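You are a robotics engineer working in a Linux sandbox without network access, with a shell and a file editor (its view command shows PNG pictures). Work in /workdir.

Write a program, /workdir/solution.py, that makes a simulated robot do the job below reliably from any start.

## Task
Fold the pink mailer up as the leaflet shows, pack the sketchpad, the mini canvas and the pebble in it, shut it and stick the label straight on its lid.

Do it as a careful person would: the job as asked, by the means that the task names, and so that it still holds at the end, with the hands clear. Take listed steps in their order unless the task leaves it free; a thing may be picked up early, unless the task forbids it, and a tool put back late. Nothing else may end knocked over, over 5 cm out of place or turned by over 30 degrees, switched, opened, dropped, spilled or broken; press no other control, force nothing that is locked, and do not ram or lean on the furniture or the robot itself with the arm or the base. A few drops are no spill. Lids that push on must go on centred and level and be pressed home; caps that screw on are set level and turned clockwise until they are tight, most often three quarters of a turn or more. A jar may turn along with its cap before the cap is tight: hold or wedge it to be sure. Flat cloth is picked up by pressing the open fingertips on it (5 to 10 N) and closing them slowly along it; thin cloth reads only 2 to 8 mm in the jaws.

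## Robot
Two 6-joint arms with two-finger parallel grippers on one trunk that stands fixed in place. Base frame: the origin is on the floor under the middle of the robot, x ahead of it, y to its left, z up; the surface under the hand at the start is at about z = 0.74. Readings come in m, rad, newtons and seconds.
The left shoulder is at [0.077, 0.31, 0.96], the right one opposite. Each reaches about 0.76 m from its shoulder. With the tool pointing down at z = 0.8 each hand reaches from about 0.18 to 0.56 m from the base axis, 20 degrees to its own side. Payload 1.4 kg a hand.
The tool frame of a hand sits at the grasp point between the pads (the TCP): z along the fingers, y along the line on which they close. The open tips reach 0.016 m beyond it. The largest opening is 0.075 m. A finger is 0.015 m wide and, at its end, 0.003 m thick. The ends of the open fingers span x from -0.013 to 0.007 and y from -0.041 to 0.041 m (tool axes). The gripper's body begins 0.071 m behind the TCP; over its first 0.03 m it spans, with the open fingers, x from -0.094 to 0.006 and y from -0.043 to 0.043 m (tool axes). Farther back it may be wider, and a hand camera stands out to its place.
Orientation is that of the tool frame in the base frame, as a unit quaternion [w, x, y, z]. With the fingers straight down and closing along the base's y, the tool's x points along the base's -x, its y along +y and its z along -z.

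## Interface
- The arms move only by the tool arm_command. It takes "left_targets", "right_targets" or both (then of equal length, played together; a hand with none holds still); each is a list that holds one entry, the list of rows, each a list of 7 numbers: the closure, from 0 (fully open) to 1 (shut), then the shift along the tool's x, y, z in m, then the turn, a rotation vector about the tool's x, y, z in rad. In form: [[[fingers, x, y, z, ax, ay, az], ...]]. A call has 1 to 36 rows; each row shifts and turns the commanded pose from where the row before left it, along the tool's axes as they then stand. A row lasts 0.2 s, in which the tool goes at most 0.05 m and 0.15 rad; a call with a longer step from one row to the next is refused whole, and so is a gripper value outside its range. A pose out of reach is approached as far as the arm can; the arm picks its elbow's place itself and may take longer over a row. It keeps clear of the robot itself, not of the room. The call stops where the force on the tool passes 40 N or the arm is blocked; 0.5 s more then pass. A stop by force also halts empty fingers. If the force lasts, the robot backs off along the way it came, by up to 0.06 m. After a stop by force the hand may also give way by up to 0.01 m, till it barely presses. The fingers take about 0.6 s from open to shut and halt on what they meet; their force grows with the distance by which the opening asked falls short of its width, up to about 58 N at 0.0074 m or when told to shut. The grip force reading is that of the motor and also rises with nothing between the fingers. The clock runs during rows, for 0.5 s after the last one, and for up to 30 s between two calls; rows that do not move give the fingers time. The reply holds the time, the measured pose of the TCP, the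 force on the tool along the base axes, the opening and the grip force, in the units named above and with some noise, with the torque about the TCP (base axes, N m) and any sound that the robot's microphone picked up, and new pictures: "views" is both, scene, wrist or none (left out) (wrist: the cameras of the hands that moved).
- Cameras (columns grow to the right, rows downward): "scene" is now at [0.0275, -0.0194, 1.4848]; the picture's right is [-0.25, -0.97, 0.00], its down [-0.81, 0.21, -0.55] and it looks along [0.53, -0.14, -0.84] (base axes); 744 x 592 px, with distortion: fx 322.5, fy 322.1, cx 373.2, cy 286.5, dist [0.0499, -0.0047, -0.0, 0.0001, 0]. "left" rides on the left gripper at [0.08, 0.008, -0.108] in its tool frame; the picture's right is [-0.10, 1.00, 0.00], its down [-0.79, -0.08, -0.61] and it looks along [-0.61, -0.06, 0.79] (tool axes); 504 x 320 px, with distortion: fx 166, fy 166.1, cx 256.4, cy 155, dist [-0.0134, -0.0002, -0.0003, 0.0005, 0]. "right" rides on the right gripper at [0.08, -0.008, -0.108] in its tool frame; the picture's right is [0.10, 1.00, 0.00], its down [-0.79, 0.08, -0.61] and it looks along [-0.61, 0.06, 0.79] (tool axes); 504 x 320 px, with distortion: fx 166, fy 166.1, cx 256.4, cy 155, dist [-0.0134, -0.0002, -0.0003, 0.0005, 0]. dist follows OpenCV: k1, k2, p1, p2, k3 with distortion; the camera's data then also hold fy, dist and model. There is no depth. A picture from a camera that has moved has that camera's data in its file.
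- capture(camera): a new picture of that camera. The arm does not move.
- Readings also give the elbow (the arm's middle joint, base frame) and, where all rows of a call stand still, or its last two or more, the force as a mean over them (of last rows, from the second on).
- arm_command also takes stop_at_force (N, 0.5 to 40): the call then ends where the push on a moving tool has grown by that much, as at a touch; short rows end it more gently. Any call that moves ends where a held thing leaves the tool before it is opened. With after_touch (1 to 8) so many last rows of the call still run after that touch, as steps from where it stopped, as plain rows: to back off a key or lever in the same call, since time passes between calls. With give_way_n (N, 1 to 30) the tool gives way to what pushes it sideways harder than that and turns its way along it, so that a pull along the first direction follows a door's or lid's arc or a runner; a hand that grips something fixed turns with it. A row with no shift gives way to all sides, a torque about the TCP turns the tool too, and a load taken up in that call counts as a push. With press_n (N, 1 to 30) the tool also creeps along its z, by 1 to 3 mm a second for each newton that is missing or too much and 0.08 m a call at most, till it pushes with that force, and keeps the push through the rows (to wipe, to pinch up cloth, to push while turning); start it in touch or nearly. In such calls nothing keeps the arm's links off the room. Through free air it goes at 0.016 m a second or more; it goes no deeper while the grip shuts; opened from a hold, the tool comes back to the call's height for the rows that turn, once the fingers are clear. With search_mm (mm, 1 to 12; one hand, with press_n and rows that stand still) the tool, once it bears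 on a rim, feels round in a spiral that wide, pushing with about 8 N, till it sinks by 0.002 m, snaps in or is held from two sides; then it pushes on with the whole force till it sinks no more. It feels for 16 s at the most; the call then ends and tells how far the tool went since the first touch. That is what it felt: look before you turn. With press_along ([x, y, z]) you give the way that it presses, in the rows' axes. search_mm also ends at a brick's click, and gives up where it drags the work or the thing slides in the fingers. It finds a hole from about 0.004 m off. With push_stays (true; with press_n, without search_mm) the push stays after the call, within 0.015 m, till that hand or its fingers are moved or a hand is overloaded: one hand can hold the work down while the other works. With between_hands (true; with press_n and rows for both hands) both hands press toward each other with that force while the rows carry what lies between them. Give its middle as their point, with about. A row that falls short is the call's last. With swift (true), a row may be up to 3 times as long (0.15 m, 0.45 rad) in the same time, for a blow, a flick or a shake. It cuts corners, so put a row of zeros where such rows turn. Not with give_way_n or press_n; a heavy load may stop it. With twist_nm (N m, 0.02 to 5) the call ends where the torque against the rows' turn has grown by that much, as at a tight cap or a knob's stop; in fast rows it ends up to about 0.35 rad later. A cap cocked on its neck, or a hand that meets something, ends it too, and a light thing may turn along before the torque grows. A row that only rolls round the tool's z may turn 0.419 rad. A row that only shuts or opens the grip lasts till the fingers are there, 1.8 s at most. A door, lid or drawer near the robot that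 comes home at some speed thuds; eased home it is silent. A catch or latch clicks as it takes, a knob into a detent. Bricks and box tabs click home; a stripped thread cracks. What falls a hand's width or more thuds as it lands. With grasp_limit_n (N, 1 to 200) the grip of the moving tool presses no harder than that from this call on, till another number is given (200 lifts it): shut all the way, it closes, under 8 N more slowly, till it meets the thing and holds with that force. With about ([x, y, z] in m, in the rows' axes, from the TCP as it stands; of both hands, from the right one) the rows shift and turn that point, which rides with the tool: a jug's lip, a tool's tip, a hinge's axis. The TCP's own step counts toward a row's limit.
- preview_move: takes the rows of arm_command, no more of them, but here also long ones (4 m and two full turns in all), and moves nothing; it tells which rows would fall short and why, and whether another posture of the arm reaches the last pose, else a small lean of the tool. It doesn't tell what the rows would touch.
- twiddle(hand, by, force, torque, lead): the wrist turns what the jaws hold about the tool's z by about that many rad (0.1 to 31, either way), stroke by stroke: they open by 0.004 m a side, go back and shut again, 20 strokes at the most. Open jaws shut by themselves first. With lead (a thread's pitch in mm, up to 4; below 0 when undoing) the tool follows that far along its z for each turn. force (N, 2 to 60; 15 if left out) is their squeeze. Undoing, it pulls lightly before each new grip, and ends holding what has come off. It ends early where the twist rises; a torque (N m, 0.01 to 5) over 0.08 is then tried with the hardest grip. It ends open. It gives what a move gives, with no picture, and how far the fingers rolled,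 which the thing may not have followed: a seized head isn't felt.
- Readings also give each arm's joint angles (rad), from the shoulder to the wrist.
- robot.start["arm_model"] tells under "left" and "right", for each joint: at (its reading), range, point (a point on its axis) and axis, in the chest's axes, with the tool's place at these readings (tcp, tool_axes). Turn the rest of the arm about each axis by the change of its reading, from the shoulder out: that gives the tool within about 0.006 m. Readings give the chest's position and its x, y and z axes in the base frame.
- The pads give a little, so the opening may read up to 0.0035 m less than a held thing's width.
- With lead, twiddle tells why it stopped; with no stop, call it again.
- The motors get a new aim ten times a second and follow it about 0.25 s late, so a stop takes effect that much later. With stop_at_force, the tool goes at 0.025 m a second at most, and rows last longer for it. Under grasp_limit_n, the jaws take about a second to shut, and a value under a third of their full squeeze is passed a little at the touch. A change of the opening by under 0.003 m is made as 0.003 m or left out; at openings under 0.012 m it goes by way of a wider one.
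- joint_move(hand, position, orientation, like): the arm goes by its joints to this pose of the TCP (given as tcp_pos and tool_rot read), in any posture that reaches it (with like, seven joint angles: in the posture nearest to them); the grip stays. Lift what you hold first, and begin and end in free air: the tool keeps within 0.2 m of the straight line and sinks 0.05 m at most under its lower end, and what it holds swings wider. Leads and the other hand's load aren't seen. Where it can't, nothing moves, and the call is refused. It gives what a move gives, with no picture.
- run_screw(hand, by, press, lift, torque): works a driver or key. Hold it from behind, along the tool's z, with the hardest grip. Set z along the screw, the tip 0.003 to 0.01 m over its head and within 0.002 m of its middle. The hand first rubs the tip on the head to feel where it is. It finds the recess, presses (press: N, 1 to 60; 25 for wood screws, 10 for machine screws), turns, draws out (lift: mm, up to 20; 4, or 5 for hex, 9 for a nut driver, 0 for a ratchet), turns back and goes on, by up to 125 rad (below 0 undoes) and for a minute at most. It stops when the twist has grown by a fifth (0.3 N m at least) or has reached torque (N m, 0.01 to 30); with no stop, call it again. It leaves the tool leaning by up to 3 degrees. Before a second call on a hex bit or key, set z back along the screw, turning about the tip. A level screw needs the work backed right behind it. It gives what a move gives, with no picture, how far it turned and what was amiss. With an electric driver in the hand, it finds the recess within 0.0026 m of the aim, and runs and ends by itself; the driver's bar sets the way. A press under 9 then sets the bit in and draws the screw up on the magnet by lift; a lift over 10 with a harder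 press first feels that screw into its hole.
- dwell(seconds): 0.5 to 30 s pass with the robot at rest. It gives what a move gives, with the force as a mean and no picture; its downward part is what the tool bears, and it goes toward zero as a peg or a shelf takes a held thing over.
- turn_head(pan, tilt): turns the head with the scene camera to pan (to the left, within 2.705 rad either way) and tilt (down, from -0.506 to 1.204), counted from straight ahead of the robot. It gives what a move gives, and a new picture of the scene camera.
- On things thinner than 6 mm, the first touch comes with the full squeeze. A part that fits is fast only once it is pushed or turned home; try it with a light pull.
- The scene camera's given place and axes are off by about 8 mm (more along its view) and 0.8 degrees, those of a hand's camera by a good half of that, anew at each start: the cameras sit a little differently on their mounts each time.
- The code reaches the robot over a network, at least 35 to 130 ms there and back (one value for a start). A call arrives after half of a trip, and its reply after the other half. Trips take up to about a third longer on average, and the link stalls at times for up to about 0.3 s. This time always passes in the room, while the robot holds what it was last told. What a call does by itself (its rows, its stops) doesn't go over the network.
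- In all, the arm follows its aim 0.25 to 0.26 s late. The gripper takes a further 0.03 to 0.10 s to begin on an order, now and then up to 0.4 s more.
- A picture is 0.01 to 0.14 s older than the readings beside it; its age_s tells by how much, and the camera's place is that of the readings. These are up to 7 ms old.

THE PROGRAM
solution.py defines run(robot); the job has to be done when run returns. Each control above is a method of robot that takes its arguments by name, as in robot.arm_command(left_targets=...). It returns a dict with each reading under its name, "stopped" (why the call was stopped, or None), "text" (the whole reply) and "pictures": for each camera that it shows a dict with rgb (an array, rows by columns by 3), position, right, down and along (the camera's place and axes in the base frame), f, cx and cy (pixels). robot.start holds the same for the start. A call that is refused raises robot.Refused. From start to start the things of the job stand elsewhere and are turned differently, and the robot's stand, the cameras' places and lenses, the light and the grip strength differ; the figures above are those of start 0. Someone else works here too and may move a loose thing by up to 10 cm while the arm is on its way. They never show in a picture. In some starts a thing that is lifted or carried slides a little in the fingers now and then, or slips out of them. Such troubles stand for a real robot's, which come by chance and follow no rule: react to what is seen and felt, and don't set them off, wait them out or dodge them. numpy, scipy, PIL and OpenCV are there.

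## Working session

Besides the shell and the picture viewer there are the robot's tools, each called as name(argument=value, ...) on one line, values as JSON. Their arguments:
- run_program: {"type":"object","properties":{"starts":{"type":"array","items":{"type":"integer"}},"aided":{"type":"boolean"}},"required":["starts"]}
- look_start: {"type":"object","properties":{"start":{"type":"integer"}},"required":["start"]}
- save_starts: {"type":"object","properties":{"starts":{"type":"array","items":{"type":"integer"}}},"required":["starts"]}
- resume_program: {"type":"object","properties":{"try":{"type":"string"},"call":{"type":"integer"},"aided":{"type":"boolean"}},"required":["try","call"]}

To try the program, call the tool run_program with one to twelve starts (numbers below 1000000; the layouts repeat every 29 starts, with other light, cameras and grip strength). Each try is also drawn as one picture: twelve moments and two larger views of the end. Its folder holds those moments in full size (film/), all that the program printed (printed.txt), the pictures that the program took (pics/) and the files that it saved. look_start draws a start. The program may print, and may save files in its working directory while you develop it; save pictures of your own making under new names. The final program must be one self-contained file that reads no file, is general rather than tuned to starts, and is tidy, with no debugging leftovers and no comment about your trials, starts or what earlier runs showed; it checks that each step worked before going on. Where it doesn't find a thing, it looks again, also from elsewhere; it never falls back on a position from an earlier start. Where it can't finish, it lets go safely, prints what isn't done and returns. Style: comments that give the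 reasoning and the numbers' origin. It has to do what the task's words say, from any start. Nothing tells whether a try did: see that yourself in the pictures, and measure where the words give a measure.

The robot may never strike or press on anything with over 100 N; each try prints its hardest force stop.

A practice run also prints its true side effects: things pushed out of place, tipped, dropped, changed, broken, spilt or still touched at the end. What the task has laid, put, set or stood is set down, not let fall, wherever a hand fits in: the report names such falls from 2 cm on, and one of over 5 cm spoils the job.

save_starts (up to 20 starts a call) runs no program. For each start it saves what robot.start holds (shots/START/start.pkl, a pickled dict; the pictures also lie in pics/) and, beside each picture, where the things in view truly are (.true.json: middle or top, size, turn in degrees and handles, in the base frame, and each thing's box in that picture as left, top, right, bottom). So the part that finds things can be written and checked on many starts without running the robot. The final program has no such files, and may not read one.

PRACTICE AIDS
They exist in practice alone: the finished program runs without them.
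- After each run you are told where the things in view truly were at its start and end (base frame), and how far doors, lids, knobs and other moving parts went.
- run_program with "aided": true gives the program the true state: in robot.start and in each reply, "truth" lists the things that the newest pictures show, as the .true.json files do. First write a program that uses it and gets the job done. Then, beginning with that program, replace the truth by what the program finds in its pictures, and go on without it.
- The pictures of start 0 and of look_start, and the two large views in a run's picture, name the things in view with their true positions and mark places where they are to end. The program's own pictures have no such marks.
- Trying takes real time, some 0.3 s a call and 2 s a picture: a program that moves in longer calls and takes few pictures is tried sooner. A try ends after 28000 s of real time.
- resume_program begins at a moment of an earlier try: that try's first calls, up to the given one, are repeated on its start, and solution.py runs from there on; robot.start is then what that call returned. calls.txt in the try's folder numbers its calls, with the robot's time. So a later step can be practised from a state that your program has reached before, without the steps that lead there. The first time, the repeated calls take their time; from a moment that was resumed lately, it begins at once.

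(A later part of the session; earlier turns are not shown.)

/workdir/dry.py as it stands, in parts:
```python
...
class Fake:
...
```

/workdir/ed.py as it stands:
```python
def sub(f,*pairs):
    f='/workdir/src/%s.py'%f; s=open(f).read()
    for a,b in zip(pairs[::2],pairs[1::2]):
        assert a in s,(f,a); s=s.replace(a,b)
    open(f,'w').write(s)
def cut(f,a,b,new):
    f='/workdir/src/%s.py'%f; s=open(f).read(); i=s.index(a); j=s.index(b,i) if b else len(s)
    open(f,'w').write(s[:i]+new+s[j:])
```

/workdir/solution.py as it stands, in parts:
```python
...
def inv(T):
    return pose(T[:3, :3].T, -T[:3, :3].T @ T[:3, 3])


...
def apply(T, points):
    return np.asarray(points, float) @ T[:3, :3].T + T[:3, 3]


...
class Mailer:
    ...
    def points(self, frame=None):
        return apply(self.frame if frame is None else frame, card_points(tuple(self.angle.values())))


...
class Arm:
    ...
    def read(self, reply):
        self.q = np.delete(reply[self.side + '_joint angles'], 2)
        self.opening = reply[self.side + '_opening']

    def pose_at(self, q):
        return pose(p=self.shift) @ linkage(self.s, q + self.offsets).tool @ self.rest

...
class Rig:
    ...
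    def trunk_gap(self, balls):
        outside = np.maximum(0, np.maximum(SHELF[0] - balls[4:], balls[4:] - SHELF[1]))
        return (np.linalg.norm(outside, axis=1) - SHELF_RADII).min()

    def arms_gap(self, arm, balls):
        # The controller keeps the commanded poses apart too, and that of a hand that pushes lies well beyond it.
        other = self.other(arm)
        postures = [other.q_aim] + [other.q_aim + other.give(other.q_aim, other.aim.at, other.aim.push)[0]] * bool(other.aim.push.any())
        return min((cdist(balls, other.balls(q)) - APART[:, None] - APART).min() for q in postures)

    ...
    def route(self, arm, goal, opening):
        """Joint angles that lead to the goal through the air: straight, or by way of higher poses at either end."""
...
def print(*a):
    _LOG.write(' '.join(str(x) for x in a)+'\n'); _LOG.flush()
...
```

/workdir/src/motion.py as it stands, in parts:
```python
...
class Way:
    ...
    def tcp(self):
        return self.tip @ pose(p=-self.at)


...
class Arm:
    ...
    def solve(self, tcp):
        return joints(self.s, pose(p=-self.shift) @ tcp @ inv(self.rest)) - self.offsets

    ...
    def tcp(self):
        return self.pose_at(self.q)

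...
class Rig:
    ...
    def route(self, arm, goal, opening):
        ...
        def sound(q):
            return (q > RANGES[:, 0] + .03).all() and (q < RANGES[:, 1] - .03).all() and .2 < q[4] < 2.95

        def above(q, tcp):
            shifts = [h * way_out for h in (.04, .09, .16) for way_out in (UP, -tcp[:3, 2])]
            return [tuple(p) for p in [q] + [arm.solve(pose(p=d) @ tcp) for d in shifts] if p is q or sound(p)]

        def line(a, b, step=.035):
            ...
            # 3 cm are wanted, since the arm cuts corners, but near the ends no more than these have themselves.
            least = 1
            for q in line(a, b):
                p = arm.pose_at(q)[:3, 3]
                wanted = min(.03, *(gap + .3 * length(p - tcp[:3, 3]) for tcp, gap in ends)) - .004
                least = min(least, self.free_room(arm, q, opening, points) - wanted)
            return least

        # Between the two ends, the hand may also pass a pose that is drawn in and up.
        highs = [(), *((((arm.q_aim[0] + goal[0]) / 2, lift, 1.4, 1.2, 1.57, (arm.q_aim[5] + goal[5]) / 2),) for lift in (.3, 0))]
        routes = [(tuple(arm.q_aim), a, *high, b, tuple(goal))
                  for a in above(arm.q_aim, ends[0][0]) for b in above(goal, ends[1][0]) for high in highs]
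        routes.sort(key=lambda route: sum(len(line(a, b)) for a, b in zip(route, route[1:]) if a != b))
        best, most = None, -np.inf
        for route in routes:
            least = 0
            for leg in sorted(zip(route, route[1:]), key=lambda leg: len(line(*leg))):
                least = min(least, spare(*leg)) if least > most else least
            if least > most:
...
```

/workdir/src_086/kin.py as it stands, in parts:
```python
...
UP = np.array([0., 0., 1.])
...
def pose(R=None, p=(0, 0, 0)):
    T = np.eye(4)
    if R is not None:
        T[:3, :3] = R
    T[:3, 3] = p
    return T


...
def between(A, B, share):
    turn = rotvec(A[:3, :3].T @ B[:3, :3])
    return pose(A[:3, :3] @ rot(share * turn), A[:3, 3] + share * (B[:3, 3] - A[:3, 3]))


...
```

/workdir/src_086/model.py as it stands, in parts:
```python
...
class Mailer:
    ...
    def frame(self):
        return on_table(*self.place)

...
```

```bash
cd /workdir && cat dryall.sh; for s in 30 40 41 47 64; do grep -B2 -A1 "^ROUTE" runs/086_start$s/log.txt | cut -c1-110 | grep -v "^--" | head -12; echo; done | head -50
```

```text
#!/bin/bash
# dryall.sh [starts]: dry runs, one line each
cd /workdir; S=${@:-$(seq 0 19)}
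echo $S | tr ' ' '\n' | xargs -P2 -I{} sh -c 'OMP_NUM_THREADS=1 OPENBLAS_NUM_THREADS=1 timeout 500 python3 dry.py {}'
for i in $S; do echo "$i: $(grep '^==' dry/$i/log.txt | tail -1 | cut -d'|' -f2 | cut -d'[' -f1) drags $(grep -c '^> drag\|^> carry' dry/$i/log.txt) routes $(grep -c ^ROUTE dry/$i/log.txt) minease $(grep -o 'ease [0-9.]* .*' dry/$i/log.txt | sort | head -1 | cut -c6-) | $(grep -v '^ \.\|^>\|^==\|^ROUTE' dry/$i/log.txt | tail -2 | tr '\n' ';' | cut -c1-130)"; done
 .233 l [-88 -16 85] e [-3 -1 -5] [-1 0 0] F [0 1 -0] g2.4/0 heard: click, click
 .235 r [93 -3 145] e [1 -1 3] [-0 0 -0] F [-1 0 -0] g75.1/0 
ROUTE right 235 -8 mm 3
 .236 r [359 98 231] e [3 -4 1] [-1 -0 0] F [-0 2 0] g75.1/0 
> press_ridge R -1 1 (0 -3) 
 .239 l [-370 -556 232] e [0 -2 2] [-0 -0 0] F [-1 0 1] g39.8/0 
ROUTE right 239 -26 mm 4
 .240 r [-84 -30 134] e [2 -2 -1] [-0 -0 -0] F [-2 1 0] g0.0/43 
== locking the right side | call 245 t 550 real 1092 [393 -151 -132]
> hold_there -25 (0.42 -0.15 -90) 
ROUTE right 245 -18 mm 4
 .246 r [365 102 233] e [3 -4 3] [-0 -0 0] F [0 0 0] g0.0/43 

 .227 l [-90 -19 84] e [-4 -4 -6] [-1 0 0] F [0 1 -1] g2.6/0 heard: click, click
 .229 r [96 -1 141] e [-2 1 0] [0 -0 -0] F [-0 0 -1] g75.0/0 
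ROUTE right 229 -8 mm 3
 .230 r [371 86 230] e [-0 -3 -0] [-0 -0 0] F [-0 -0 0] g75.0/0 

 .242 l [-85 -19 86] e [1 -4 -4] [-1 0 -0] F [-0 -1 -1] g2.5/0 heard: click, click
 .244 r [93 1 143] e [0 5 2] [0 0 0] F [0 -0 -1] g74.9/0 
ROUTE right 244 -6 mm 3
 .245 r [383 102 231] e [1 0 1] [-0 -0 0] F [-1 1 1] g74.9/0 

 .249 l [-91 -14 17] e [-1 1 2] [1 0 0] F [0 1 1] g22.1/0 
 .251 r [95 -5 146] e [-1 1 4] [-0 0 -0] F [1 -0 -1] g74.9/0 
ROUTE right 251 -6 mm 3
 .252 r [385 141 232] e [1 -1 2] [-0 -0 0] F [-0 1 -1] g74.9/0 

 .215 l [-90 -10 22] e [-0 5 8] [1 -0 0] F [-0 -1 0] g22.3/0 
 .217 r [88 -1 142] e [-2 2 0] [0 -0 0] F [0 -1 -0] g75.0/0 
ROUTE right 217 -9 mm 3
 .218 r [322 78 230] e [1 -4 0] [-0 -0 -0] F [-0 -1 -1] g75.0/0 
> press_ridge R -1 1 (0 -3) 
 .222 l [-407 -578 229] e [-0 0 -1] [-0 -0 -0] F [-1 2 0] g40.4/0 
ROUTE right 222 -25 mm 4
 .223 r [-88 -29 134] e [-1 -1 -1] [0 -0 0] F [2 -1 -0] g0.0/46 
== locking the right side | call 228 t 533 real 1035 [384 -193 -133]
> hold_there -25 (0.42 -0.15 -90) ease 0.92 the other arm 
ROUTE right 228 -9 mm 4
 .229 r [323 86 229] e [1 -2 -1] [-0 -0 0] F [0 1 1] g0.0/46 
```

```bash
cd /workdir && grep -h "^ROUTE" dry/{1,4,13,15,17}/log.txt | tr '\n' ';'; echo; cp src/motion.py /tmp/motion_before.py; cat > e.py <<'E'
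from ed import *
sub('motion',"""for way_out in (UP, -tcp[:3, 2])]
""","""for way_out in (UP, -tcp[:3, 2])]
            shifts += [h * UP - .07 * self.box.frame[:3, 1] for h in (.02, .08)]
""")
E
python3 e.py && ./mk.py lost=6 && ./dryall.sh 1 17 2>&1 | tail -30;  grep -h "^ROUTE" dry/{1,17}/log.txt | tr '\n' ';'
```

```text
ROUTE right 175 -8 mm 3;ROUTE right 178 -31 mm 3;ROUTE right 182 -22 mm 4;ROUTE right 182 -10 mm 3;ROUTE right 185 -25 mm 4;ROUTE right 177 -10 mm 3;ROUTE right 180 -27 mm 4;ROUTE right 186 -10 mm 3;ROUTE right 189 -7 mm 4;ROUTE right 178 -9 mm 3;ROUTE right 181 -28 mm 4;ROUTE right 279 -20 mm 3;
built 2923
1:  call 373 t 807 real 67  drags 6 routes 2 minease 0.33 out of reach  | done;
17:  call 378 t 798 real 69  drags 5 routes 1 minease 0.46 the trunk  | done;
ROUTE right 178 -23 mm 4;ROUTE right 183 -12 mm 4;ROUTE right 279 -20 mm 3;
```

```bash
cd /workdir && cat dry.py | head -50; grep -B3 -A3 "^ROUTE" dry/1/log.txt | cut -c1-120
```

```text
"""Kinematics-only stand-in for the robot: checks reach of a program offline. dry.py START -> dry/START/log.txt"""
import sys, pickle, json, os, time
exec(open('/workdir/src/kin.py').read())
def truth(i):
    return list({x['name']:x for c in ['scene','left','right'] for x in json.load(open(f'/workdir/shots/{i}/pics/000_{c}.true.json'))['things']}.values())
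class Fake:
    class Refused(Exception): pass
    def __init__(S,i):
        S.start=pickle.load(open(f'/workdir/shots/{i}/start.pkl','rb')); S.start['truth']=truth(i); S.t=0
        S.T={k:linkage(s,np.delete(S.start[k+'_joint angles'],2)).tool for k,s in (('left',-1),('right',1))}; S.g=dict(left=.075,right=.075)
    def reply(S):
        r=dict(S.start,stopped=None,text='',t=S.t,pictures={})
        for k,s in (('left',-1),('right',1)): r[k+'_joint angles']=np.insert(joints(s,S.T[k]),2,0).tolist(); r[k+'_opening']=S.g[k]
        return r
    def arm_command(S,left_targets=None,right_targets=None,**k):
        for s,rows in (('left',left_targets),('right',right_targets)):
            for row in rows[0] if rows else []:
                assert length(np.array(row[1:4]))<=.05 and length(np.array(row[4:]))<=.15
                S.T[s]=S.T[s]@pose(rot(row[4:]),row[1:4]); S.g[s]=.075*(1-row[0])
        S.t+=.6+.2*len((left_targets or right_targets)[0]); return S.reply()
    def __getattr__(S,n): return lambda **k: S.reply()
if __name__=='__main__':
    i=int(sys.argv[1]); os.makedirs(f'/workdir/dry/{i}',exist_ok=True); os.chdir(f'/workdir/dry/{i}')
    g={}; exec(compile(open('/workdir/solution.py').read(),'solution.py','exec'),g)
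    if len(sys.argv)>2:
        import cProfile,pstats; cProfile.run('g["run"](Fake(i))','prof'); pstats.Stats('prof').sort_stats('tottime').print_stats(14)
    else: g['run'](Fake(i))
== pressing the sides home | call 177 t 411 real 28 [392 -150 -140]
> press_ridge R -1 1 (0 -3) ease 0.80 out of reach 
 .178 l [-286 -596 231] e [4 -2 1] [-0 -0 -0] F [1 0 0] g40.0/0 
ROUTE right 178 -23 mm 4
 .180 r [-84 -25 128] e [2 3 -7] [0 -1 0] F [1 -0 -1] g0.0/0 
 .181 r [-84 -31 71] e [3 -3 -7] [-0 -1 -0] F [1 -0 -1] g0.0/0 
 .182 r [-71 -38 -0] e [16 -10 -67] [-2 -4 -0] F [1 -0 -1] g0.0/0 
 .183 r [-88 -24 127] e [-2 4 7] [1 1 0] F [1 -0 -1] g0.0/0 
== locking the right side | call 183 t 432 real 29 [392 -150 -140]
> hold_there -25 (0.42 -0.15 -90) 
ROUTE right 183 -12 mm 4
 .184 r [344 152 226] e [1 -3 -4] [-1 0 0] F [1 -0 -1] g0.0/0 
 .185 l [-86 -24 108] e [3 3 -2] [0 -0 -0] F [1 0 0] g45.0/0 
 .186 l [-93 -31 38] e [-3 -4 -8] [-1 0 0] F [1 0 0] g0.0/0 
```

```bash
cd /workdir && cat > dbg.py <<'E'
import sys,os
sys.argv=['dry.py']
src=open('/workdir/dry.py').read().split("if __name__")[0]; exec(src)
os.makedirs('/workdir/dry/dbg',exist_ok=True); os.chdir('/workdir/dry/dbg')
g={}; exec(compile(open('/workdir/solution.py').read(),'solution.py','exec'),g)
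import builtins
def tr(G,arm,route,most):
    if most>-.015: return
    g_=g; M=inv(G.box.frame); pts=np.vstack([G.desk.points,G.box.points()])
    builtins.print('route',G.robot.n,most)
    for a,b in zip(route,route[1:]):
        if a==b: continue
        for q in np.linspace(a,b,7):
            tcp,balls=arm.pose_at(q),arm.balls(q)
            builtins.print(g['f3'](apply(M@tcp,g['TIP'])),g['f3']((M@tcp)[:3,0],10),g['f3']([g['hand_gap'](tcp,.075,pts),g['ball_gap'](balls[:6],g['RADII'][:6]-.01,pts),G.trunk_gap(balls),G.arms_gap(arm,balls)]))
        builtins.print()
    raise g['Stop']
g['trace_route']=tr
g['run'](Fake(1))
E
python3 dbg.py
```

```text
route 178 -0.022613261493623596
[343 155 230] [8 -6 -0] [100 283 143 526]
[309 170 245] [8 -6 -1] [100 270 167 522]
[272 180 261] [8 -5 -1] [100 261 197 517]
[233 184 280] [9 -5 -2] [100 254 230 514]
[193 182 300] [9 -4 -3] [100 251 262 510]
[154 173 321] [9 -3 -4] [100 254 291 507]
[115 157 344] [8 -3 -5] [81 261 305 505]

[115 157 344] [8 -3 -5] [81 261 305 505]
[65 136 322] [9 -2 -4] [59 233 304 500]
[18 105 296] [9 -2 -3] [43 207 300 489]
[-23 64 265] [10 -2 -3] [31 179 290 469]
[-55 16 231] [10 -1 -2] [10 154 272 441]
[-77 -39 194] [10 -1 -1] [59 151 244 396]
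[-86 -98 155] [10 0 -0] [92 175 207 344]

[-86 -98 155] [10 0 -0] [92 175 207 344]
[-87 -86 152] [10 -0 0] [88 165 209 356]
[-88 -75 148] [10 -0 0] [84 154 212 368]
[-88 -63 145] [10 -0 -0] [79 143 215 380]
[-88 -51 142] [10 -0 -0] [67 132 218 392]
[-87 -40 138] [10 -0 -0] [55 121 222 404]
[-86 -28 135] [10 0 -0] [44 111 225 411]
```

```bash
cd /workdir && cat > e.py <<'E'
from ed import *
sub('motion',"""            shifts += [h * UP - .07 * self.box.frame[:3, 1] for h in (.02, .08)]
""","""            shifts += [self.box.frame[:3, :3] @ shift for shift in ((0, -.07, .03), (0, -.07, .14), (0, -.2, .03))]
""")
E
python3 e.py && ./mk.py lost=6 && ./dryall.sh 1 17 4 13 2>&1 | tail -30;  grep -h "^ROUTE" dry/{1,17,4,13}/log.txt | tr '\n' ';'
```

```text
built 2923
1:  call 372 t 806 real 67  drags 6 routes 2 minease 0.33 out of reach  | done;
17:  call 379 t 800 real 71  drags 5 routes 1 minease 0.46 the trunk  | done;
4:  call 398 t 849 real 118  drags 8 routes 0 minease 0.03 other things  | done;
13:  call 378 t 797 real 74  drags 7 routes 0 minease 0.44 the push is too weak  | done;
ROUTE right 178 -31 mm 3;ROUTE right 182 -10 mm 4;ROUTE right 280 -20 mm 3;
```

```bash
cd /workdir && cat > e.py <<'E'
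from ed import *
sub('motion',"""            shifts += [self.box.frame[:3, :3] @ shift for shift in ((0, -.07, .03), (0, -.07, .14), (0, -.2, .03))]
""","""            shifts += [h * UP - .07 * self.box.frame[:3, 1] for h in (.02, .08)]
""","""        # Between the two ends, the hand may also pass a pose that is drawn in and up.
        highs = [(), *((((arm.q_aim[0] + goal[0]) / 2, lift, 1.4, 1.2, 1.57, (arm.q_aim[5] + goal[5]) / 2),) for lift in (.3, 0))]
""","""        # Between the two ends, the hand may also pass a pose that is drawn in and up, or one beside the box and before its lid.
        yaw, *_, roll = (arm.q_aim + goal) / 2
        beside = arm.solve(pose(between(ends[0][0], ends[1][0], .5)[:3, :3], apply(self.box.frame, [arm.s * .13, -.06, .2])))
        highs = [(), *(((yaw, lift, 1.4, 1.2, 1.57, roll),) for lift in (.3, 0))] + [(tuple(beside),)] * bool(sound(beside))
""")
E
python3 e.py && ./mk.py lost=6 && ./dryall.sh 1 17 4 13 2>&1 | tail -30;  grep -h "^ROUTE" dry/{1,17,4,13}/log.txt | tr '\n' ';'
```

```text
built 2925
1:  call 372 t 804 real 69  drags 6 routes 0 minease 0.33 out of reach  | done;
17:  call 378 t 798 real 68  drags 5 routes 0 minease 0.46 the trunk  | done;
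4:  call 397 t 849 real 118  drags 8 routes 0 minease 0.03 other things  | done;
13:  call 378 t 795 real 74  drags 7 routes 0 minease 0.44 the push is too weak  | done;
```

```bash
cd /workdir && rm -rf src_087 && cp -r src src_087
```

```text
(no output)
```

run_program(starts=[30,39,42,46,48,60,62,73,58,61,63,65], aided=true)

```text
start 30: the program ran to its end; ended at 1422 s after 677 calls; force stops 0; side effects: none; picture: runs/087_start30/film.png
truly, at the start (base frame, m): pink mailer middle [0.449, -0.227, 0.741], turned -37.0 degrees; sketchpad middle [0.311, 0.128, 0.754], turned 9.0 degrees; pink mailer inside top [0.451, -0.224, 0.743], turned -37.0 degrees; mini canvas middle [0.384, 0.182, 0.754], turned -75.0 degrees; pebble middle [0.399, 0.104, 0.755], turned 101.0 degrees; label middle [0.52, 0.167, 0.821], turned -79.0 degrees; pink mailer left wall top middle [0.32, -0.132, 0.741], turned to 0.0 degrees (shut 90.0, open 0.0); pink mailer left inner wall middle [0.293, -0.112, 0.741], turned to 0.0 degrees (shut 90.0, open 0.0); pink mailer left outer wall middle [0.348, -0.153, 0.741], turned to -0.0 degrees (shut 90.0, open 0.0); pink mailer left front ear middle [0.302, -0.23, 0.741], turned to -0.0 degrees (shut 90.0, open 0.0); pink mailer left back ear middle [0.409, -0.087, 0.741], turned to 0.0 degrees (shut 90.0, open 0.0); pink mailer front wall middle [0.395, -0.3, 0.741], turned to 0.0 degrees (shut 90.0, open 0.0); pink mailer back wall middle [0.503, -0.155, 0.741], turned to -0.0 degrees (shut 90.0, open 0.0); pink mailer left lid wing middle [0.472, -0.02, 0.741], turned to 0.0 degrees (shut 90.0, open 0.0); pink mailer lid middle [0.556, -0.084, 0.741], turned to -0.0 degrees (shut 90.0, open 0.0); pink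 mailer right outer wall middle [0.549, -0.302, 0.741], turned to -0.0 degrees (shut 90.0, open 0.0)
truly, at the end (base frame, m): label middle [0.376, -0.119, 0.804], turned -111.0 degrees; folded white t-shirt middle [0.387, -0.72, 0.771], turned -89.0 degrees; folded teal t-shirt middle [0.397, -0.715, 0.75], turned -91.0 degrees; pink mailer right wall top middle [0.353, -0.183, 0.805], turned to 88.7 degrees (shut 90.0, open 0.0); pink mailer right outer wall middle [0.351, -0.186, 0.773], turned to 89.6 degrees (shut 90.0, open 0.0); pink mailer right inner wall middle [0.354, -0.18, 0.774], turned to 90.6 degrees (shut 90.0, open 0.0)
truly, parts that move: pink mailer left wall top turns from 90 (shut) to 0 (open) degrees: 0 at the start, -0.7 to 109.1 on the way, 91.9 at the end; pink mailer left inner wall turns from 90 (shut) to 0 (open) degrees: 0 at the start, 0 to 103.3 on the way, 87.5 at the end; pink mailer left outer wall turns from 90 (shut) to 0 (open) degrees: -0 at the start, -0.1 to 93.6 on the way, 89.6 at the end; pink mailer left front ear turns from 90 (shut) to 0 (open) degrees: -0 at the start, -0.1 to 163.6 on the way, 90 at the end; pink mailer left back ear turns from 90 (shut) to 0 (open) degrees: 0 at the start, 0 to 159.5 on the way, 89.5 at the end; pink mailer front wall turns from 90 (shut) to 0 (open) degrees: 0 at the start, -0.1 to 92.3 on the way, 89.3 at the end; pink mailer back wall turns from 90 (shut) to 0 (open) degrees: -0 at the start, -0.6 to 92.3 on the way, 90.8 at the end; pink mailer left lid wing turns from 90 (shut) to 0 (open) degrees: 0 at the start, -1.2 to 169.4 on the way, 89.8 at the end

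start 39: the program ran to its end; ended at 1015 s after 479 calls; force stops 0; side effects: none; picture: runs/087_start39/film.png
truly, at the start (base frame, m): pink mailer middle [0.373, -0.215, 0.741], turned -151.0 degrees; sketchpad middle [0.59, 0.32, 0.754], turned -100.0 degrees; pink mailer inside top [0.375, -0.219, 0.743], turned -151.0 degrees; mini canvas middle [0.619, 0.233, 0.754], turned 176.0 degrees; pebble middle [0.539, 0.244, 0.755], turned -8.0 degrees; label middle [0.562, 0.109, 0.821], turned 172.0 degrees; pink mailer front wall middle [0.329, -0.136, 0.741], turned to 0.0 degrees (shut 90.0, open 0.0); pink mailer right front ear middle [0.228, -0.193, 0.741], turned to -0.0 degrees (shut 90.0, open 0.0); pink mailer left front ear middle [0.431, -0.081, 0.741], turned to -0.0 degrees (shut 90.0, open 0.0); pink mailer right outer wall middle [0.264, -0.276, 0.741], turned to -0.0 degrees (shut 90.0, open 0.0); pink mailer right wall top middle [0.233, -0.293, 0.741], turned to -0.0 degrees (shut 90.0, open 0.0); pink mailer right inner wall middle [0.203, -0.309, 0.741], turned to -0.0 degrees (shut 90.0, open 0.0); pink mailer left outer wall middle [0.482, -0.154, 0.741], turned to -0.0 degrees (shut 90.0, open 0.0); pink mailer back wall middle [0.417, -0.294, 0.741], turned to -0.0 degrees (shut 90.0, open 0.0); pink mailer left wall top middle [0.513, -0.137, 0.741], turned to 0.0 degrees (shut 90.0, open 0.0); pink mailer right back ear middle [0.315, -0.349, 0.741], turned to 0.0 degrees (shut 90.0, open 0.0)
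truly, at the end (base frame, m): label middle [0.376, -0.112, 0.804], turned 65.0 degrees; folded white t-shirt middle [0.387, -0.67, 0.771], turned -89.0 degrees; folded teal t-shirt middle [0.397, -0.666, 0.75], turned -91.0 degrees; pink mailer right wall top middle [0.347, -0.175, 0.805], turned to 87.7 degrees (shut 90.0, open 0.0); pink mailer right outer wall middle [0.346, -0.178, 0.773], turned to 89.6 degrees (shut 90.0, open 0.0); pink mailer right inner wall middle [0.348, -0.171, 0.774], turned to 91.7 degrees (shut 90.0, open 0.0); pink mailer right lid wing middle [0.351, -0.168, 0.779], turned to 89.1 degrees (shut 90.0, open 0.0)
truly, parts that move: pink mailer front wall turns from 90 (shut) to 0 (open) degrees: 0 at the start, -0.1 to 92.3 on the way, 89.4 at the end; pink mailer right front ear turns from 90 (shut) to 0 (open) degrees: -0 at the start, -0 to 163.3 on the way, 89.5 at the end; pink mailer left front ear turns from 90 (shut) to 0 (open) degrees: -0 at the start, -0 to 167.9 on the way, 89.5 at the end; pink mailer right outer wall turns from 90 (shut) to 0 (open) degrees: -0 at the start, -0.2 to 90.4 on the way, 89.6 at the end; pink mailer right wall top turns from 90 (shut) to 0 (open) degrees: -0 at the start, -0.4 to 98.4 on the way, 87.7 at the end; pink mailer right inner wall turns from 90 (shut) to 0 (open) degrees: -0 at the start, -0 to 108.1 on the way, 91.7 at the end; pink mailer left outer wall turns from 90 (shut) to 0 (open) degrees: -0 at the start, -0.2 to 90.4 on the way, 89.6 at the end; pink mailer back wall turns from 90 (shut) to 0 (open) degrees: -0 at the start, -0.4 to 92.3 on the way, 90.8 at the end

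start 42: the program ran to its end; ended at 1221 s after 615 calls; force stops 0; side effects: none; picture: runs/087_start42/film.png
truly, at the start (base frame, m): pink mailer middle [0.394, -0.259, 0.741], turned -72.0 degrees; sketchpad middle [0.404, 0.048, 0.754], turned -7.0 degrees; pink mailer inside top [0.398, -0.258, 0.743], turned -72.0 degrees; mini canvas middle [0.489, 0.082, 0.754], turned -91.0 degrees; pebble middle [0.482, 0.002, 0.755], turned 85.0 degrees; label middle [0.616, 0.031, 0.821], turned -95.0 degrees; pink mailer left front ear middle [0.273, -0.177, 0.741], turned to -0.0 degrees (shut 90.0, open 0.0); pink mailer left outer wall middle [0.355, -0.141, 0.741], turned to -0.0 degrees (shut 90.0, open 0.0); pink mailer left wall top middle [0.344, -0.107, 0.741], turned to 0.0 degrees (shut 90.0, open 0.0); pink mailer left inner wall middle [0.334, -0.075, 0.741], turned to 0.0 degrees (shut 90.0, open 0.0); pink mailer front wall middle [0.309, -0.287, 0.741], turned to 0.0 degrees (shut 90.0, open 0.0); pink mailer left back ear middle [0.443, -0.121, 0.741], turned to 0.0 degrees (shut 90.0, open 0.0); pink mailer back wall middle [0.48, -0.231, 0.741], turned to -0.0 degrees (shut 90.0, open 0.0); pink mailer right front ear middle [0.346, -0.398, 0.741], turned to -0.0 degrees (shut 90.0, open 0.0); pink mailer right outer wall middle [0.433, -0.378, 0.741], turned to -0.0 degrees (shut 90.0, open 0.0); pink mailer left lid wing middle [0.533, -0.103, 0.741], turned to 0.0 degrees (shut 90.0, open 0.0)
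truly, at the end (base frame, m): label middle [0.382, -0.158, 0.804], turned -106.0 degrees; pink mailer right wall top middle [0.364, -0.225, 0.805], turned to 89.0 degrees (shut 90.0, open 0.0); pink mailer right outer wall middle [0.363, -0.228, 0.773], turned to 89.6 degrees (shut 90.0, open 0.0); pink mailer right inner wall middle [0.365, -0.221, 0.774], turned to 90.4 degrees (shut 90.0, open 0.0); folded white t-shirt middle [0.437, -0.77, 0.771], turned -89.0 degrees; folded teal t-shirt middle [0.447, -0.766, 0.75], turned -91.0 degrees; pink mailer lid middle [0.389, -0.139, 0.802], turned to 91.5 degrees (shut 90.0, open 0.0); pink mailer front wall middle [0.331, -0.122, 0.773], turned to 89.4 degrees (shut 90.0, open 0.0)
truly, parts that move: pink mailer left front ear turns from 90 (shut) to 0 (open) degrees: -0 at the start, -0 to 166.7 on the way, 90 at the end; pink mailer left outer wall turns from 90 (shut) to 0 (open) degrees: -0 at the start, -0.1 to 90.4 on the way, 89.6 at the end; pink mailer left wall top turns from 90 (shut) to 0 (open) degrees: 0 at the start, -0.7 to 98.7 on the way, 87 at the end; pink mailer left inner wall turns from 90 (shut) to 0 (open) degrees: 0 at the start, 0 to 109.1 on the way, 92.4 at the end; pink mailer front wall turns from 90 (shut) to 0 (open) degrees: 0 at the start, -0.1 to 92.3 on the way, 89.4 at the end; pink mailer left back ear turns from 90 (shut) to 0 (open) degrees: 0 at the start, 0 to 169.8 on the way, 89.5 at the end; pink mailer back wall turns from 90 (shut) to 0 (open) degrees: -0 at the start, -0.2 to 92.3 on the way, 90.8 at the end; pink mailer right front ear turns from 90 (shut) to 0 (open) degrees: -0 at the start, -0 to 166.4 on the way, 89.5 at the end

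start 46: the program ran to its end; ended at 593 s after 237 calls; force stops 0; side effects: none; picture: runs/087_start46/film.png
truly, at the start (base frame, m): pink mailer middle [0.339, -0.27, 0.741], turned -105.0 degrees; sketchpad middle [0.344, 0.05, 0.754], turned 9.0 degrees; pink mailer inside top [0.343, -0.271, 0.743], turned -105.0 degrees; mini canvas middle [0.417, 0.105, 0.754], turned -75.0 degrees; pebble middle [0.432, 0.026, 0.755], turned 101.0 degrees; label middle [0.553, 0.09, 0.821], turned -79.0 degrees; pink mailer left outer wall middle [0.37, -0.149, 0.741], turned to -0.0 degrees (shut 90.0, open 0.0); pink mailer front wall middle [0.251, -0.247, 0.741], turned to -0.0 degrees (shut 90.0, open 0.0); pink mailer left front ear middle [0.282, -0.135, 0.741], turned to -0.0 degrees (shut 90.0, open 0.0); pink mailer left wall top middle [0.379, -0.115, 0.741], turned to 0.0 degrees (shut 90.0, open 0.0); pink mailer back wall middle [0.426, -0.293, 0.741], turned to -0.0 degrees (shut 90.0, open 0.0); pink mailer left back ear middle [0.454, -0.18, 0.741], turned to 0.0 degrees (shut 90.0, open 0.0); pink mailer left inner wall middle [0.388, -0.082, 0.741], turned to 0.0 degrees (shut 90.0, open 0.0); small grey board middle [0.484, 0.077, 0.743], turned -79.0 degrees; pink mailer right outer wall middle [0.307, -0.391, 0.741], turned to -0.0 degrees (shut 90.0, open 0.0); pink mailer right front ear middle [0.223, -0.36, 0.741], turned to -0.0 degrees (shut 90.0, open 0.0)
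truly, at the end (base frame, m): pink mailer middle [0.45, -0.246, 0.742], turned -112.0 degrees; sketchpad middle [0.344, 0.05, 0.754], turned 9.0 degrees; pink mailer inside top [0.453, -0.248, 0.743], turned -112.0 degrees; mini canvas middle [0.417, 0.105, 0.754], turned -75.0 degrees; pebble middle [0.432, 0.026, 0.755], turned 101.0 degrees; label middle [0.553, 0.09, 0.821], turned -79.0 degrees; pink mailer right inner wall middle [0.377, -0.425, 0.751], turned to 18.4 degrees (shut 90.0, open 0.0); pink mailer right front ear middle [0.323, -0.319, 0.748], turned to 15.4 degrees (shut 90.0, open 0.0); pink mailer right wall top middle [0.389, -0.394, 0.742], turned to -0.1 degrees (shut 90.0, open 0.0); pink mailer right outer wall middle [0.402, -0.362, 0.742], turned to 0.0 degrees (shut 90.0, open 0.0); pink mailer right back ear middle [0.498, -0.365, 0.768], turned to 86.2 degrees (shut 90.0, open 0.0); folded white t-shirt middle [0.387, -0.77, 0.771], turned -89.0 degrees; pink mailer front wall middle [0.366, -0.212, 0.742], turned to -0.0 degrees (shut 90.0, open 0.0); folded teal t-shirt middle [0.397, -0.766, 0.75], turned -91.0 degrees; pink mailer right lid wing middle [0.577, -0.412, 0.742], turned to 0.3 degrees (shut 90.0, open 0.0)
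truly, parts that move: pink mailer left outer wall turns from 90 (shut) to 0 (open) degrees: -0 at the start, -0.1 to 0.4 on the way, 0 at the end; pink mailer front wall turns from 90 (shut) to 0 (open) degrees: -0 at the start, -0 to 0.1 on the way, -0 at the end; pink mailer left front ear turns from 90 (shut) to 0 (open) degrees: -0 at the start, -0 to 69.1 on the way, 11.7 at the end; pink mailer left wall top turns from 90 (shut) to 0 (open) degrees: 0 at the start, -0.4 to 4.4 on the way, -0.2 at the end; pink mailer back wall turns from 90 (shut) to 0 (open) degrees: -0 at the start, -0.3 to 0.3 on the way, -0 at the end; pink mailer left back ear turns from 90 (shut) to 0 (open) degrees: 0 at the start, 0 to 164.5 on the way, 84.5 at the end; pink mailer left inner wall turns from 90 (shut) to 0 (open) degrees: 0 at the start, 0 to 45.4 on the way, 17.8 at the end; pink mailer right outer wall turns from 90 (shut) to 0 (open) degrees: -0 at the start, -0.1 to 0.3 on the way, 0 at the end

start 48: the program ran to its end; ended at 1272 s after 591 calls; force stops 0; side effects: none; picture: runs/087_start48/film.png
truly, at the start (base frame, m): pink mailer middle [0.381, -0.336, 0.741], turned -59.0 degrees; sketchpad middle [0.338, 0.028, 0.754], turned 12.0 degrees; pink mailer inside top [0.384, -0.334, 0.743], turned -59.0 degrees; mini canvas middle [0.408, 0.086, 0.754], turned -72.0 degrees; pebble middle [0.427, 0.008, 0.755], turned 104.0 degrees; label middle [0.544, 0.078, 0.821], turned -76.0 degrees; pink mailer left outer wall middle [0.317, -0.228, 0.741], turned to -0.0 degrees (shut 90.0, open 0.0); pink mailer left wall top middle [0.299, -0.199, 0.741], turned to 0.0 degrees (shut 90.0, open 0.0); pink mailer left front ear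 middle [0.245, -0.282, 0.741], turned to -0.0 degrees (shut 90.0, open 0.0); pink mailer left inner wall middle [0.281, -0.169, 0.741], turned to 0.0 degrees (shut 90.0, open 0.0); pink mailer left back ear middle [0.398, -0.19, 0.741], turned to 0.0 degrees (shut 90.0, open 0.0); pink mailer front wall middle [0.304, -0.382, 0.741], turned to 0.0 degrees (shut 90.0, open 0.0); pink mailer back wall middle [0.459, -0.289, 0.741], turned to -0.0 degrees (shut 90.0, open 0.0); pink mailer left lid wing middle [0.481, -0.153, 0.741], turned to 0.0 degrees (shut 90.0, open 0.0); pink mailer lid middle [0.535, -0.243, 0.741], turned to -0.0 degrees (shut 90.0, open 0.0); pink mailer right outer wall middle [0.445, -0.443, 0.741], turned to -0.0 degrees (shut 90.0, open 0.0)
truly, at the end (base frame, m): label middle [0.403, -0.185, 0.804], turned -105.0 degrees; pink mailer right wall top middle [0.389, -0.254, 0.805], turned to 87.8 degrees (shut 90.0, open 0.0); pink mailer right outer wall middle [0.388, -0.257, 0.773], turned to 89.6 degrees (shut 90.0, open 0.0); pink mailer right inner wall middle [0.39, -0.25, 0.774], turned to 91.6 degrees (shut 90.0, open 0.0); folded white t-shirt middle [0.387, -0.77, 0.771], turned -89.0 degrees; folded teal t-shirt middle [0.397, -0.765, 0.75], turned -91.0 degrees; pink mailer lid middle [0.41, -0.166, 0.802], turned to 91.5 degrees (shut 90.0, open 0.0); pink mailer front wall middle [0.352, -0.152, 0.773], turned to 89.4 degrees (shut 90.0, open 0.0); pink mailer back wall middle [0.467, -0.179, 0.773], turned to 90.8 degrees (shut 90.0, open 0.0)
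truly, parts that move: pink mailer left outer wall turns from 90 (shut) to 0 (open) degrees: -0 at the start, -0.2 to 90.4 on the way, 89.6 at the end; pink mailer left wall top turns from 90 (shut) to 0 (open) degrees: 0 at the start, -0.5 to 103.2 on the way, 88.3 at the end; pink mailer left front ear turns from 90 (shut) to 0 (open) degrees: -0 at the start, -0 to 167.4 on the way, 90 at the end; pink mailer left inner wall turns from 90 (shut) to 0 (open) degrees: 0 at the start, 0 to 109.8 on the way, 91 at the end; pink mailer left back ear turns from 90 (shut) to 0 (open) degrees: 0 at the start, 0 to 169 on the way, 89.5 at the end; pink mailer front wall turns from 90 (shut) to 0 (open) degrees: 0 at the start, -3.2 to 92.3 on the way, 89.4 at the end; pink mailer back wall turns from 90 (shut) to 0 (open) degrees: -0 at the start, -0.5 to 92.3 on the way, 90.8 at the end; pink mailer left lid wing turns from 90 (shut) to 0 (open) degrees: 0 at the start, 0 to 172 on the way, 97.9 at the end

start 60: the program ran to its end; ended at 982 s after 437 calls; force stops 0; side effects: none; picture: runs/087_start60/film.png
truly, at the start (base frame, m): pink mailer middle [0.407, -0.359, 0.741], turned -116.0 degrees; sketchpad middle [0.293, 0.146, 0.754], turned -19.0 degrees; pink mailer inside top [0.41, -0.361, 0.743], turned -116.0 degrees; mini canvas middle [0.383, 0.161, 0.754], turned -103.0 degrees; pebble middle [0.36, 0.085, 0.755], turned 73.0 degrees; label middle [0.497, 0.085, 0.821], turned -107.0 degrees; pink mailer left front ear middle [0.377, -0.216, 0.741], turned to -0.0 degrees (shut 90.0, open 0.0); pink mailer front wall middle [0.325, -0.32, 0.741], turned to 0.0 degrees (shut 90.0, open 0.0); pink mailer left outer wall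 middle [0.461, -0.247, 0.741], turned to -0.0 degrees (shut 90.0, open 0.0); pink mailer left wall top middle [0.476, -0.215, 0.741], turned to 0.0 degrees (shut 90.0, open 0.0); pink mailer left inner wall middle [0.491, -0.184, 0.741], turned to 0.0 degrees (shut 90.0, open 0.0); pink mailer right front ear middle [0.276, -0.425, 0.741], turned to -0.0 degrees (shut 90.0, open 0.0); pink mailer left back ear middle [0.537, -0.293, 0.741], turned to 0.0 degrees (shut 90.0, open 0.0); pink mailer right outer wall middle [0.352, -0.472, 0.741], turned to -0.0 degrees (shut 90.0, open 0.0); pink mailer back wall middle [0.488, -0.399, 0.741], turned to -0.0 degrees (shut 90.0, open 0.0); pink mailer right wall top middle [0.337, -0.503, 0.741], turned to 0.0 degrees (shut 90.0, open 0.0)
truly, at the end (base frame, m): pink mailer middle [0.404, -0.213, 0.741], turned -137.0 degrees; sketchpad middle [0.293, 0.146, 0.754], turned -19.0 degrees; pink mailer inside top [0.407, -0.216, 0.743], turned -137.0 degrees; mini canvas middle [0.383, 0.161, 0.754], turned -103.0 degrees; pebble middle [0.36, 0.085, 0.755], turned 73.0 degrees; label middle [0.497, 0.085, 0.821], turned -107.0 degrees; pink mailer right lid wing middle [0.425, -0.39, 0.828], turned to -1.4 degrees (shut 90.0, open 0.0); pink mailer right inner wall middle [0.264, -0.343, 0.753], turned to 20.6 degrees (shut 90.0, open 0.0); pink mailer right wall top middle [0.287, -0.322, 0.742], turned to 0.6 degrees (shut 90.0, open 0.0); pink mailer right back ear middle [0.378, -0.321, 0.781], turned to 83.8 degrees (shut 90.0, open 0.0); pink mailer right outer wall middle [0.313, -0.298, 0.742], turned to 0.2 degrees (shut 90.0, open 0.0); pink mailer right front ear middle [0.288, -0.232, 0.78], turned to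 70.7 degrees (shut 90.0, open 0.0); pink mailer tuck flap middle [0.543, -0.361, 0.889], turned to -0.9 degrees (shut 90.0, open 0.0); pink mailer lid middle [0.502, -0.317, 0.828], turned to -0.0 degrees (shut 90.0, open 0.0); pink mailer back wall middle [0.46, -0.272, 0.764], turned to 45.8 degrees (shut 90.0, open 0.0); folded white t-shirt middle [0.387, -0.77, 0.771], turned -89.0 degrees
truly, parts that move: pink mailer left front ear turns from 90 (shut) to 0 (open) degrees: -0 at the start, -0 to 168.6 on the way, 89.8 at the end; pink mailer front wall turns from 90 (shut) to 0 (open) degrees: 0 at the start, 0 to 92.3 on the way, 40.8 at the end; pink mailer left outer wall turns from 90 (shut) to 0 (open) degrees: -0 at the start, -0.1 to 90.4 on the way, 31.9 at the end; pink mailer left wall top turns from 90 (shut) to 0 (open) degrees: 0 at the start, -0.6 to 111.2 on the way, 57.3 at the end; pink mailer left inner wall turns from 90 (shut) to 0 (open) degrees: 0 at the start, 0 to 117.9 on the way, 62.1 at the end; pink mailer right front ear turns from 90 (shut) to 0 (open) degrees: -0 at the start, -0 to 167.9 on the way, 70.7 at the end; pink mailer left back ear turns from 90 (shut) to 0 (open) degrees: 0 at the start, 0 to 167 on the way, 88.6 at the end; pink mailer right outer wall turns from 90 (shut) to 0 (open) degrees: -0 at the start, -0.1 to 9 on the way, 0.2 at the end

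start 62: the program ran to its end; ended at 1096 s after 574 calls; force stops 0; side effects: none; picture: runs/087_start62/film.png
truly, at the start (base frame, m): pink mailer middle [0.463, -0.244, 0.741], turned -112.0 degrees; sketchpad middle [0.675, 0.225, 0.754], turned -151.0 degrees; pink mailer inside top [0.466, -0.245, 0.743], turned -112.0 degrees; mini canvas middle [0.626, 0.148, 0.754], turned 125.0 degrees; pebble middle [0.584, 0.217, 0.755], turned -59.0 degrees; label middle [0.494, 0.114, 0.821], turned 121.0 degrees; pink mailer front wall middle [0.379, -0.21, 0.741], turned to 0.0 degrees (shut 90.0, open 0.0); pink mailer left front ear middle [0.424, -0.102, 0.741], turned to -0.0 degrees (shut 90.0, open 0.0); pink mailer right front ear middle [0.336, -0.317, 0.741], turned to -0.0 degrees (shut 90.0, open 0.0); pink mailer left outer wall middle [0.51, -0.128, 0.741], turned to -0.0 degrees (shut 90.0, open 0.0); pink mailer left wall top middle [0.523, -0.096, 0.741], turned to 0.0 degrees (shut 90.0, open 0.0); label feeder middle [0.459, 0.093, 0.783], turned 121.0 degrees; pink mailer left inner wall middle [0.536, -0.064, 0.741], turned to 0.0 degrees (shut 90.0, open 0.0); pink mailer right outer wall middle [0.415, -0.359, 0.741], turned to -0.0 degrees (shut 90.0, open 0.0); pink mailer right wall top middle [0.402, -0.392, 0.741], turned to 0.0 degrees (shut 90.0, open 0.0); pink mailer back wall middle [0.547, -0.278, 0.741], turned to -0.0 degrees (shut 90.0, open 0.0)
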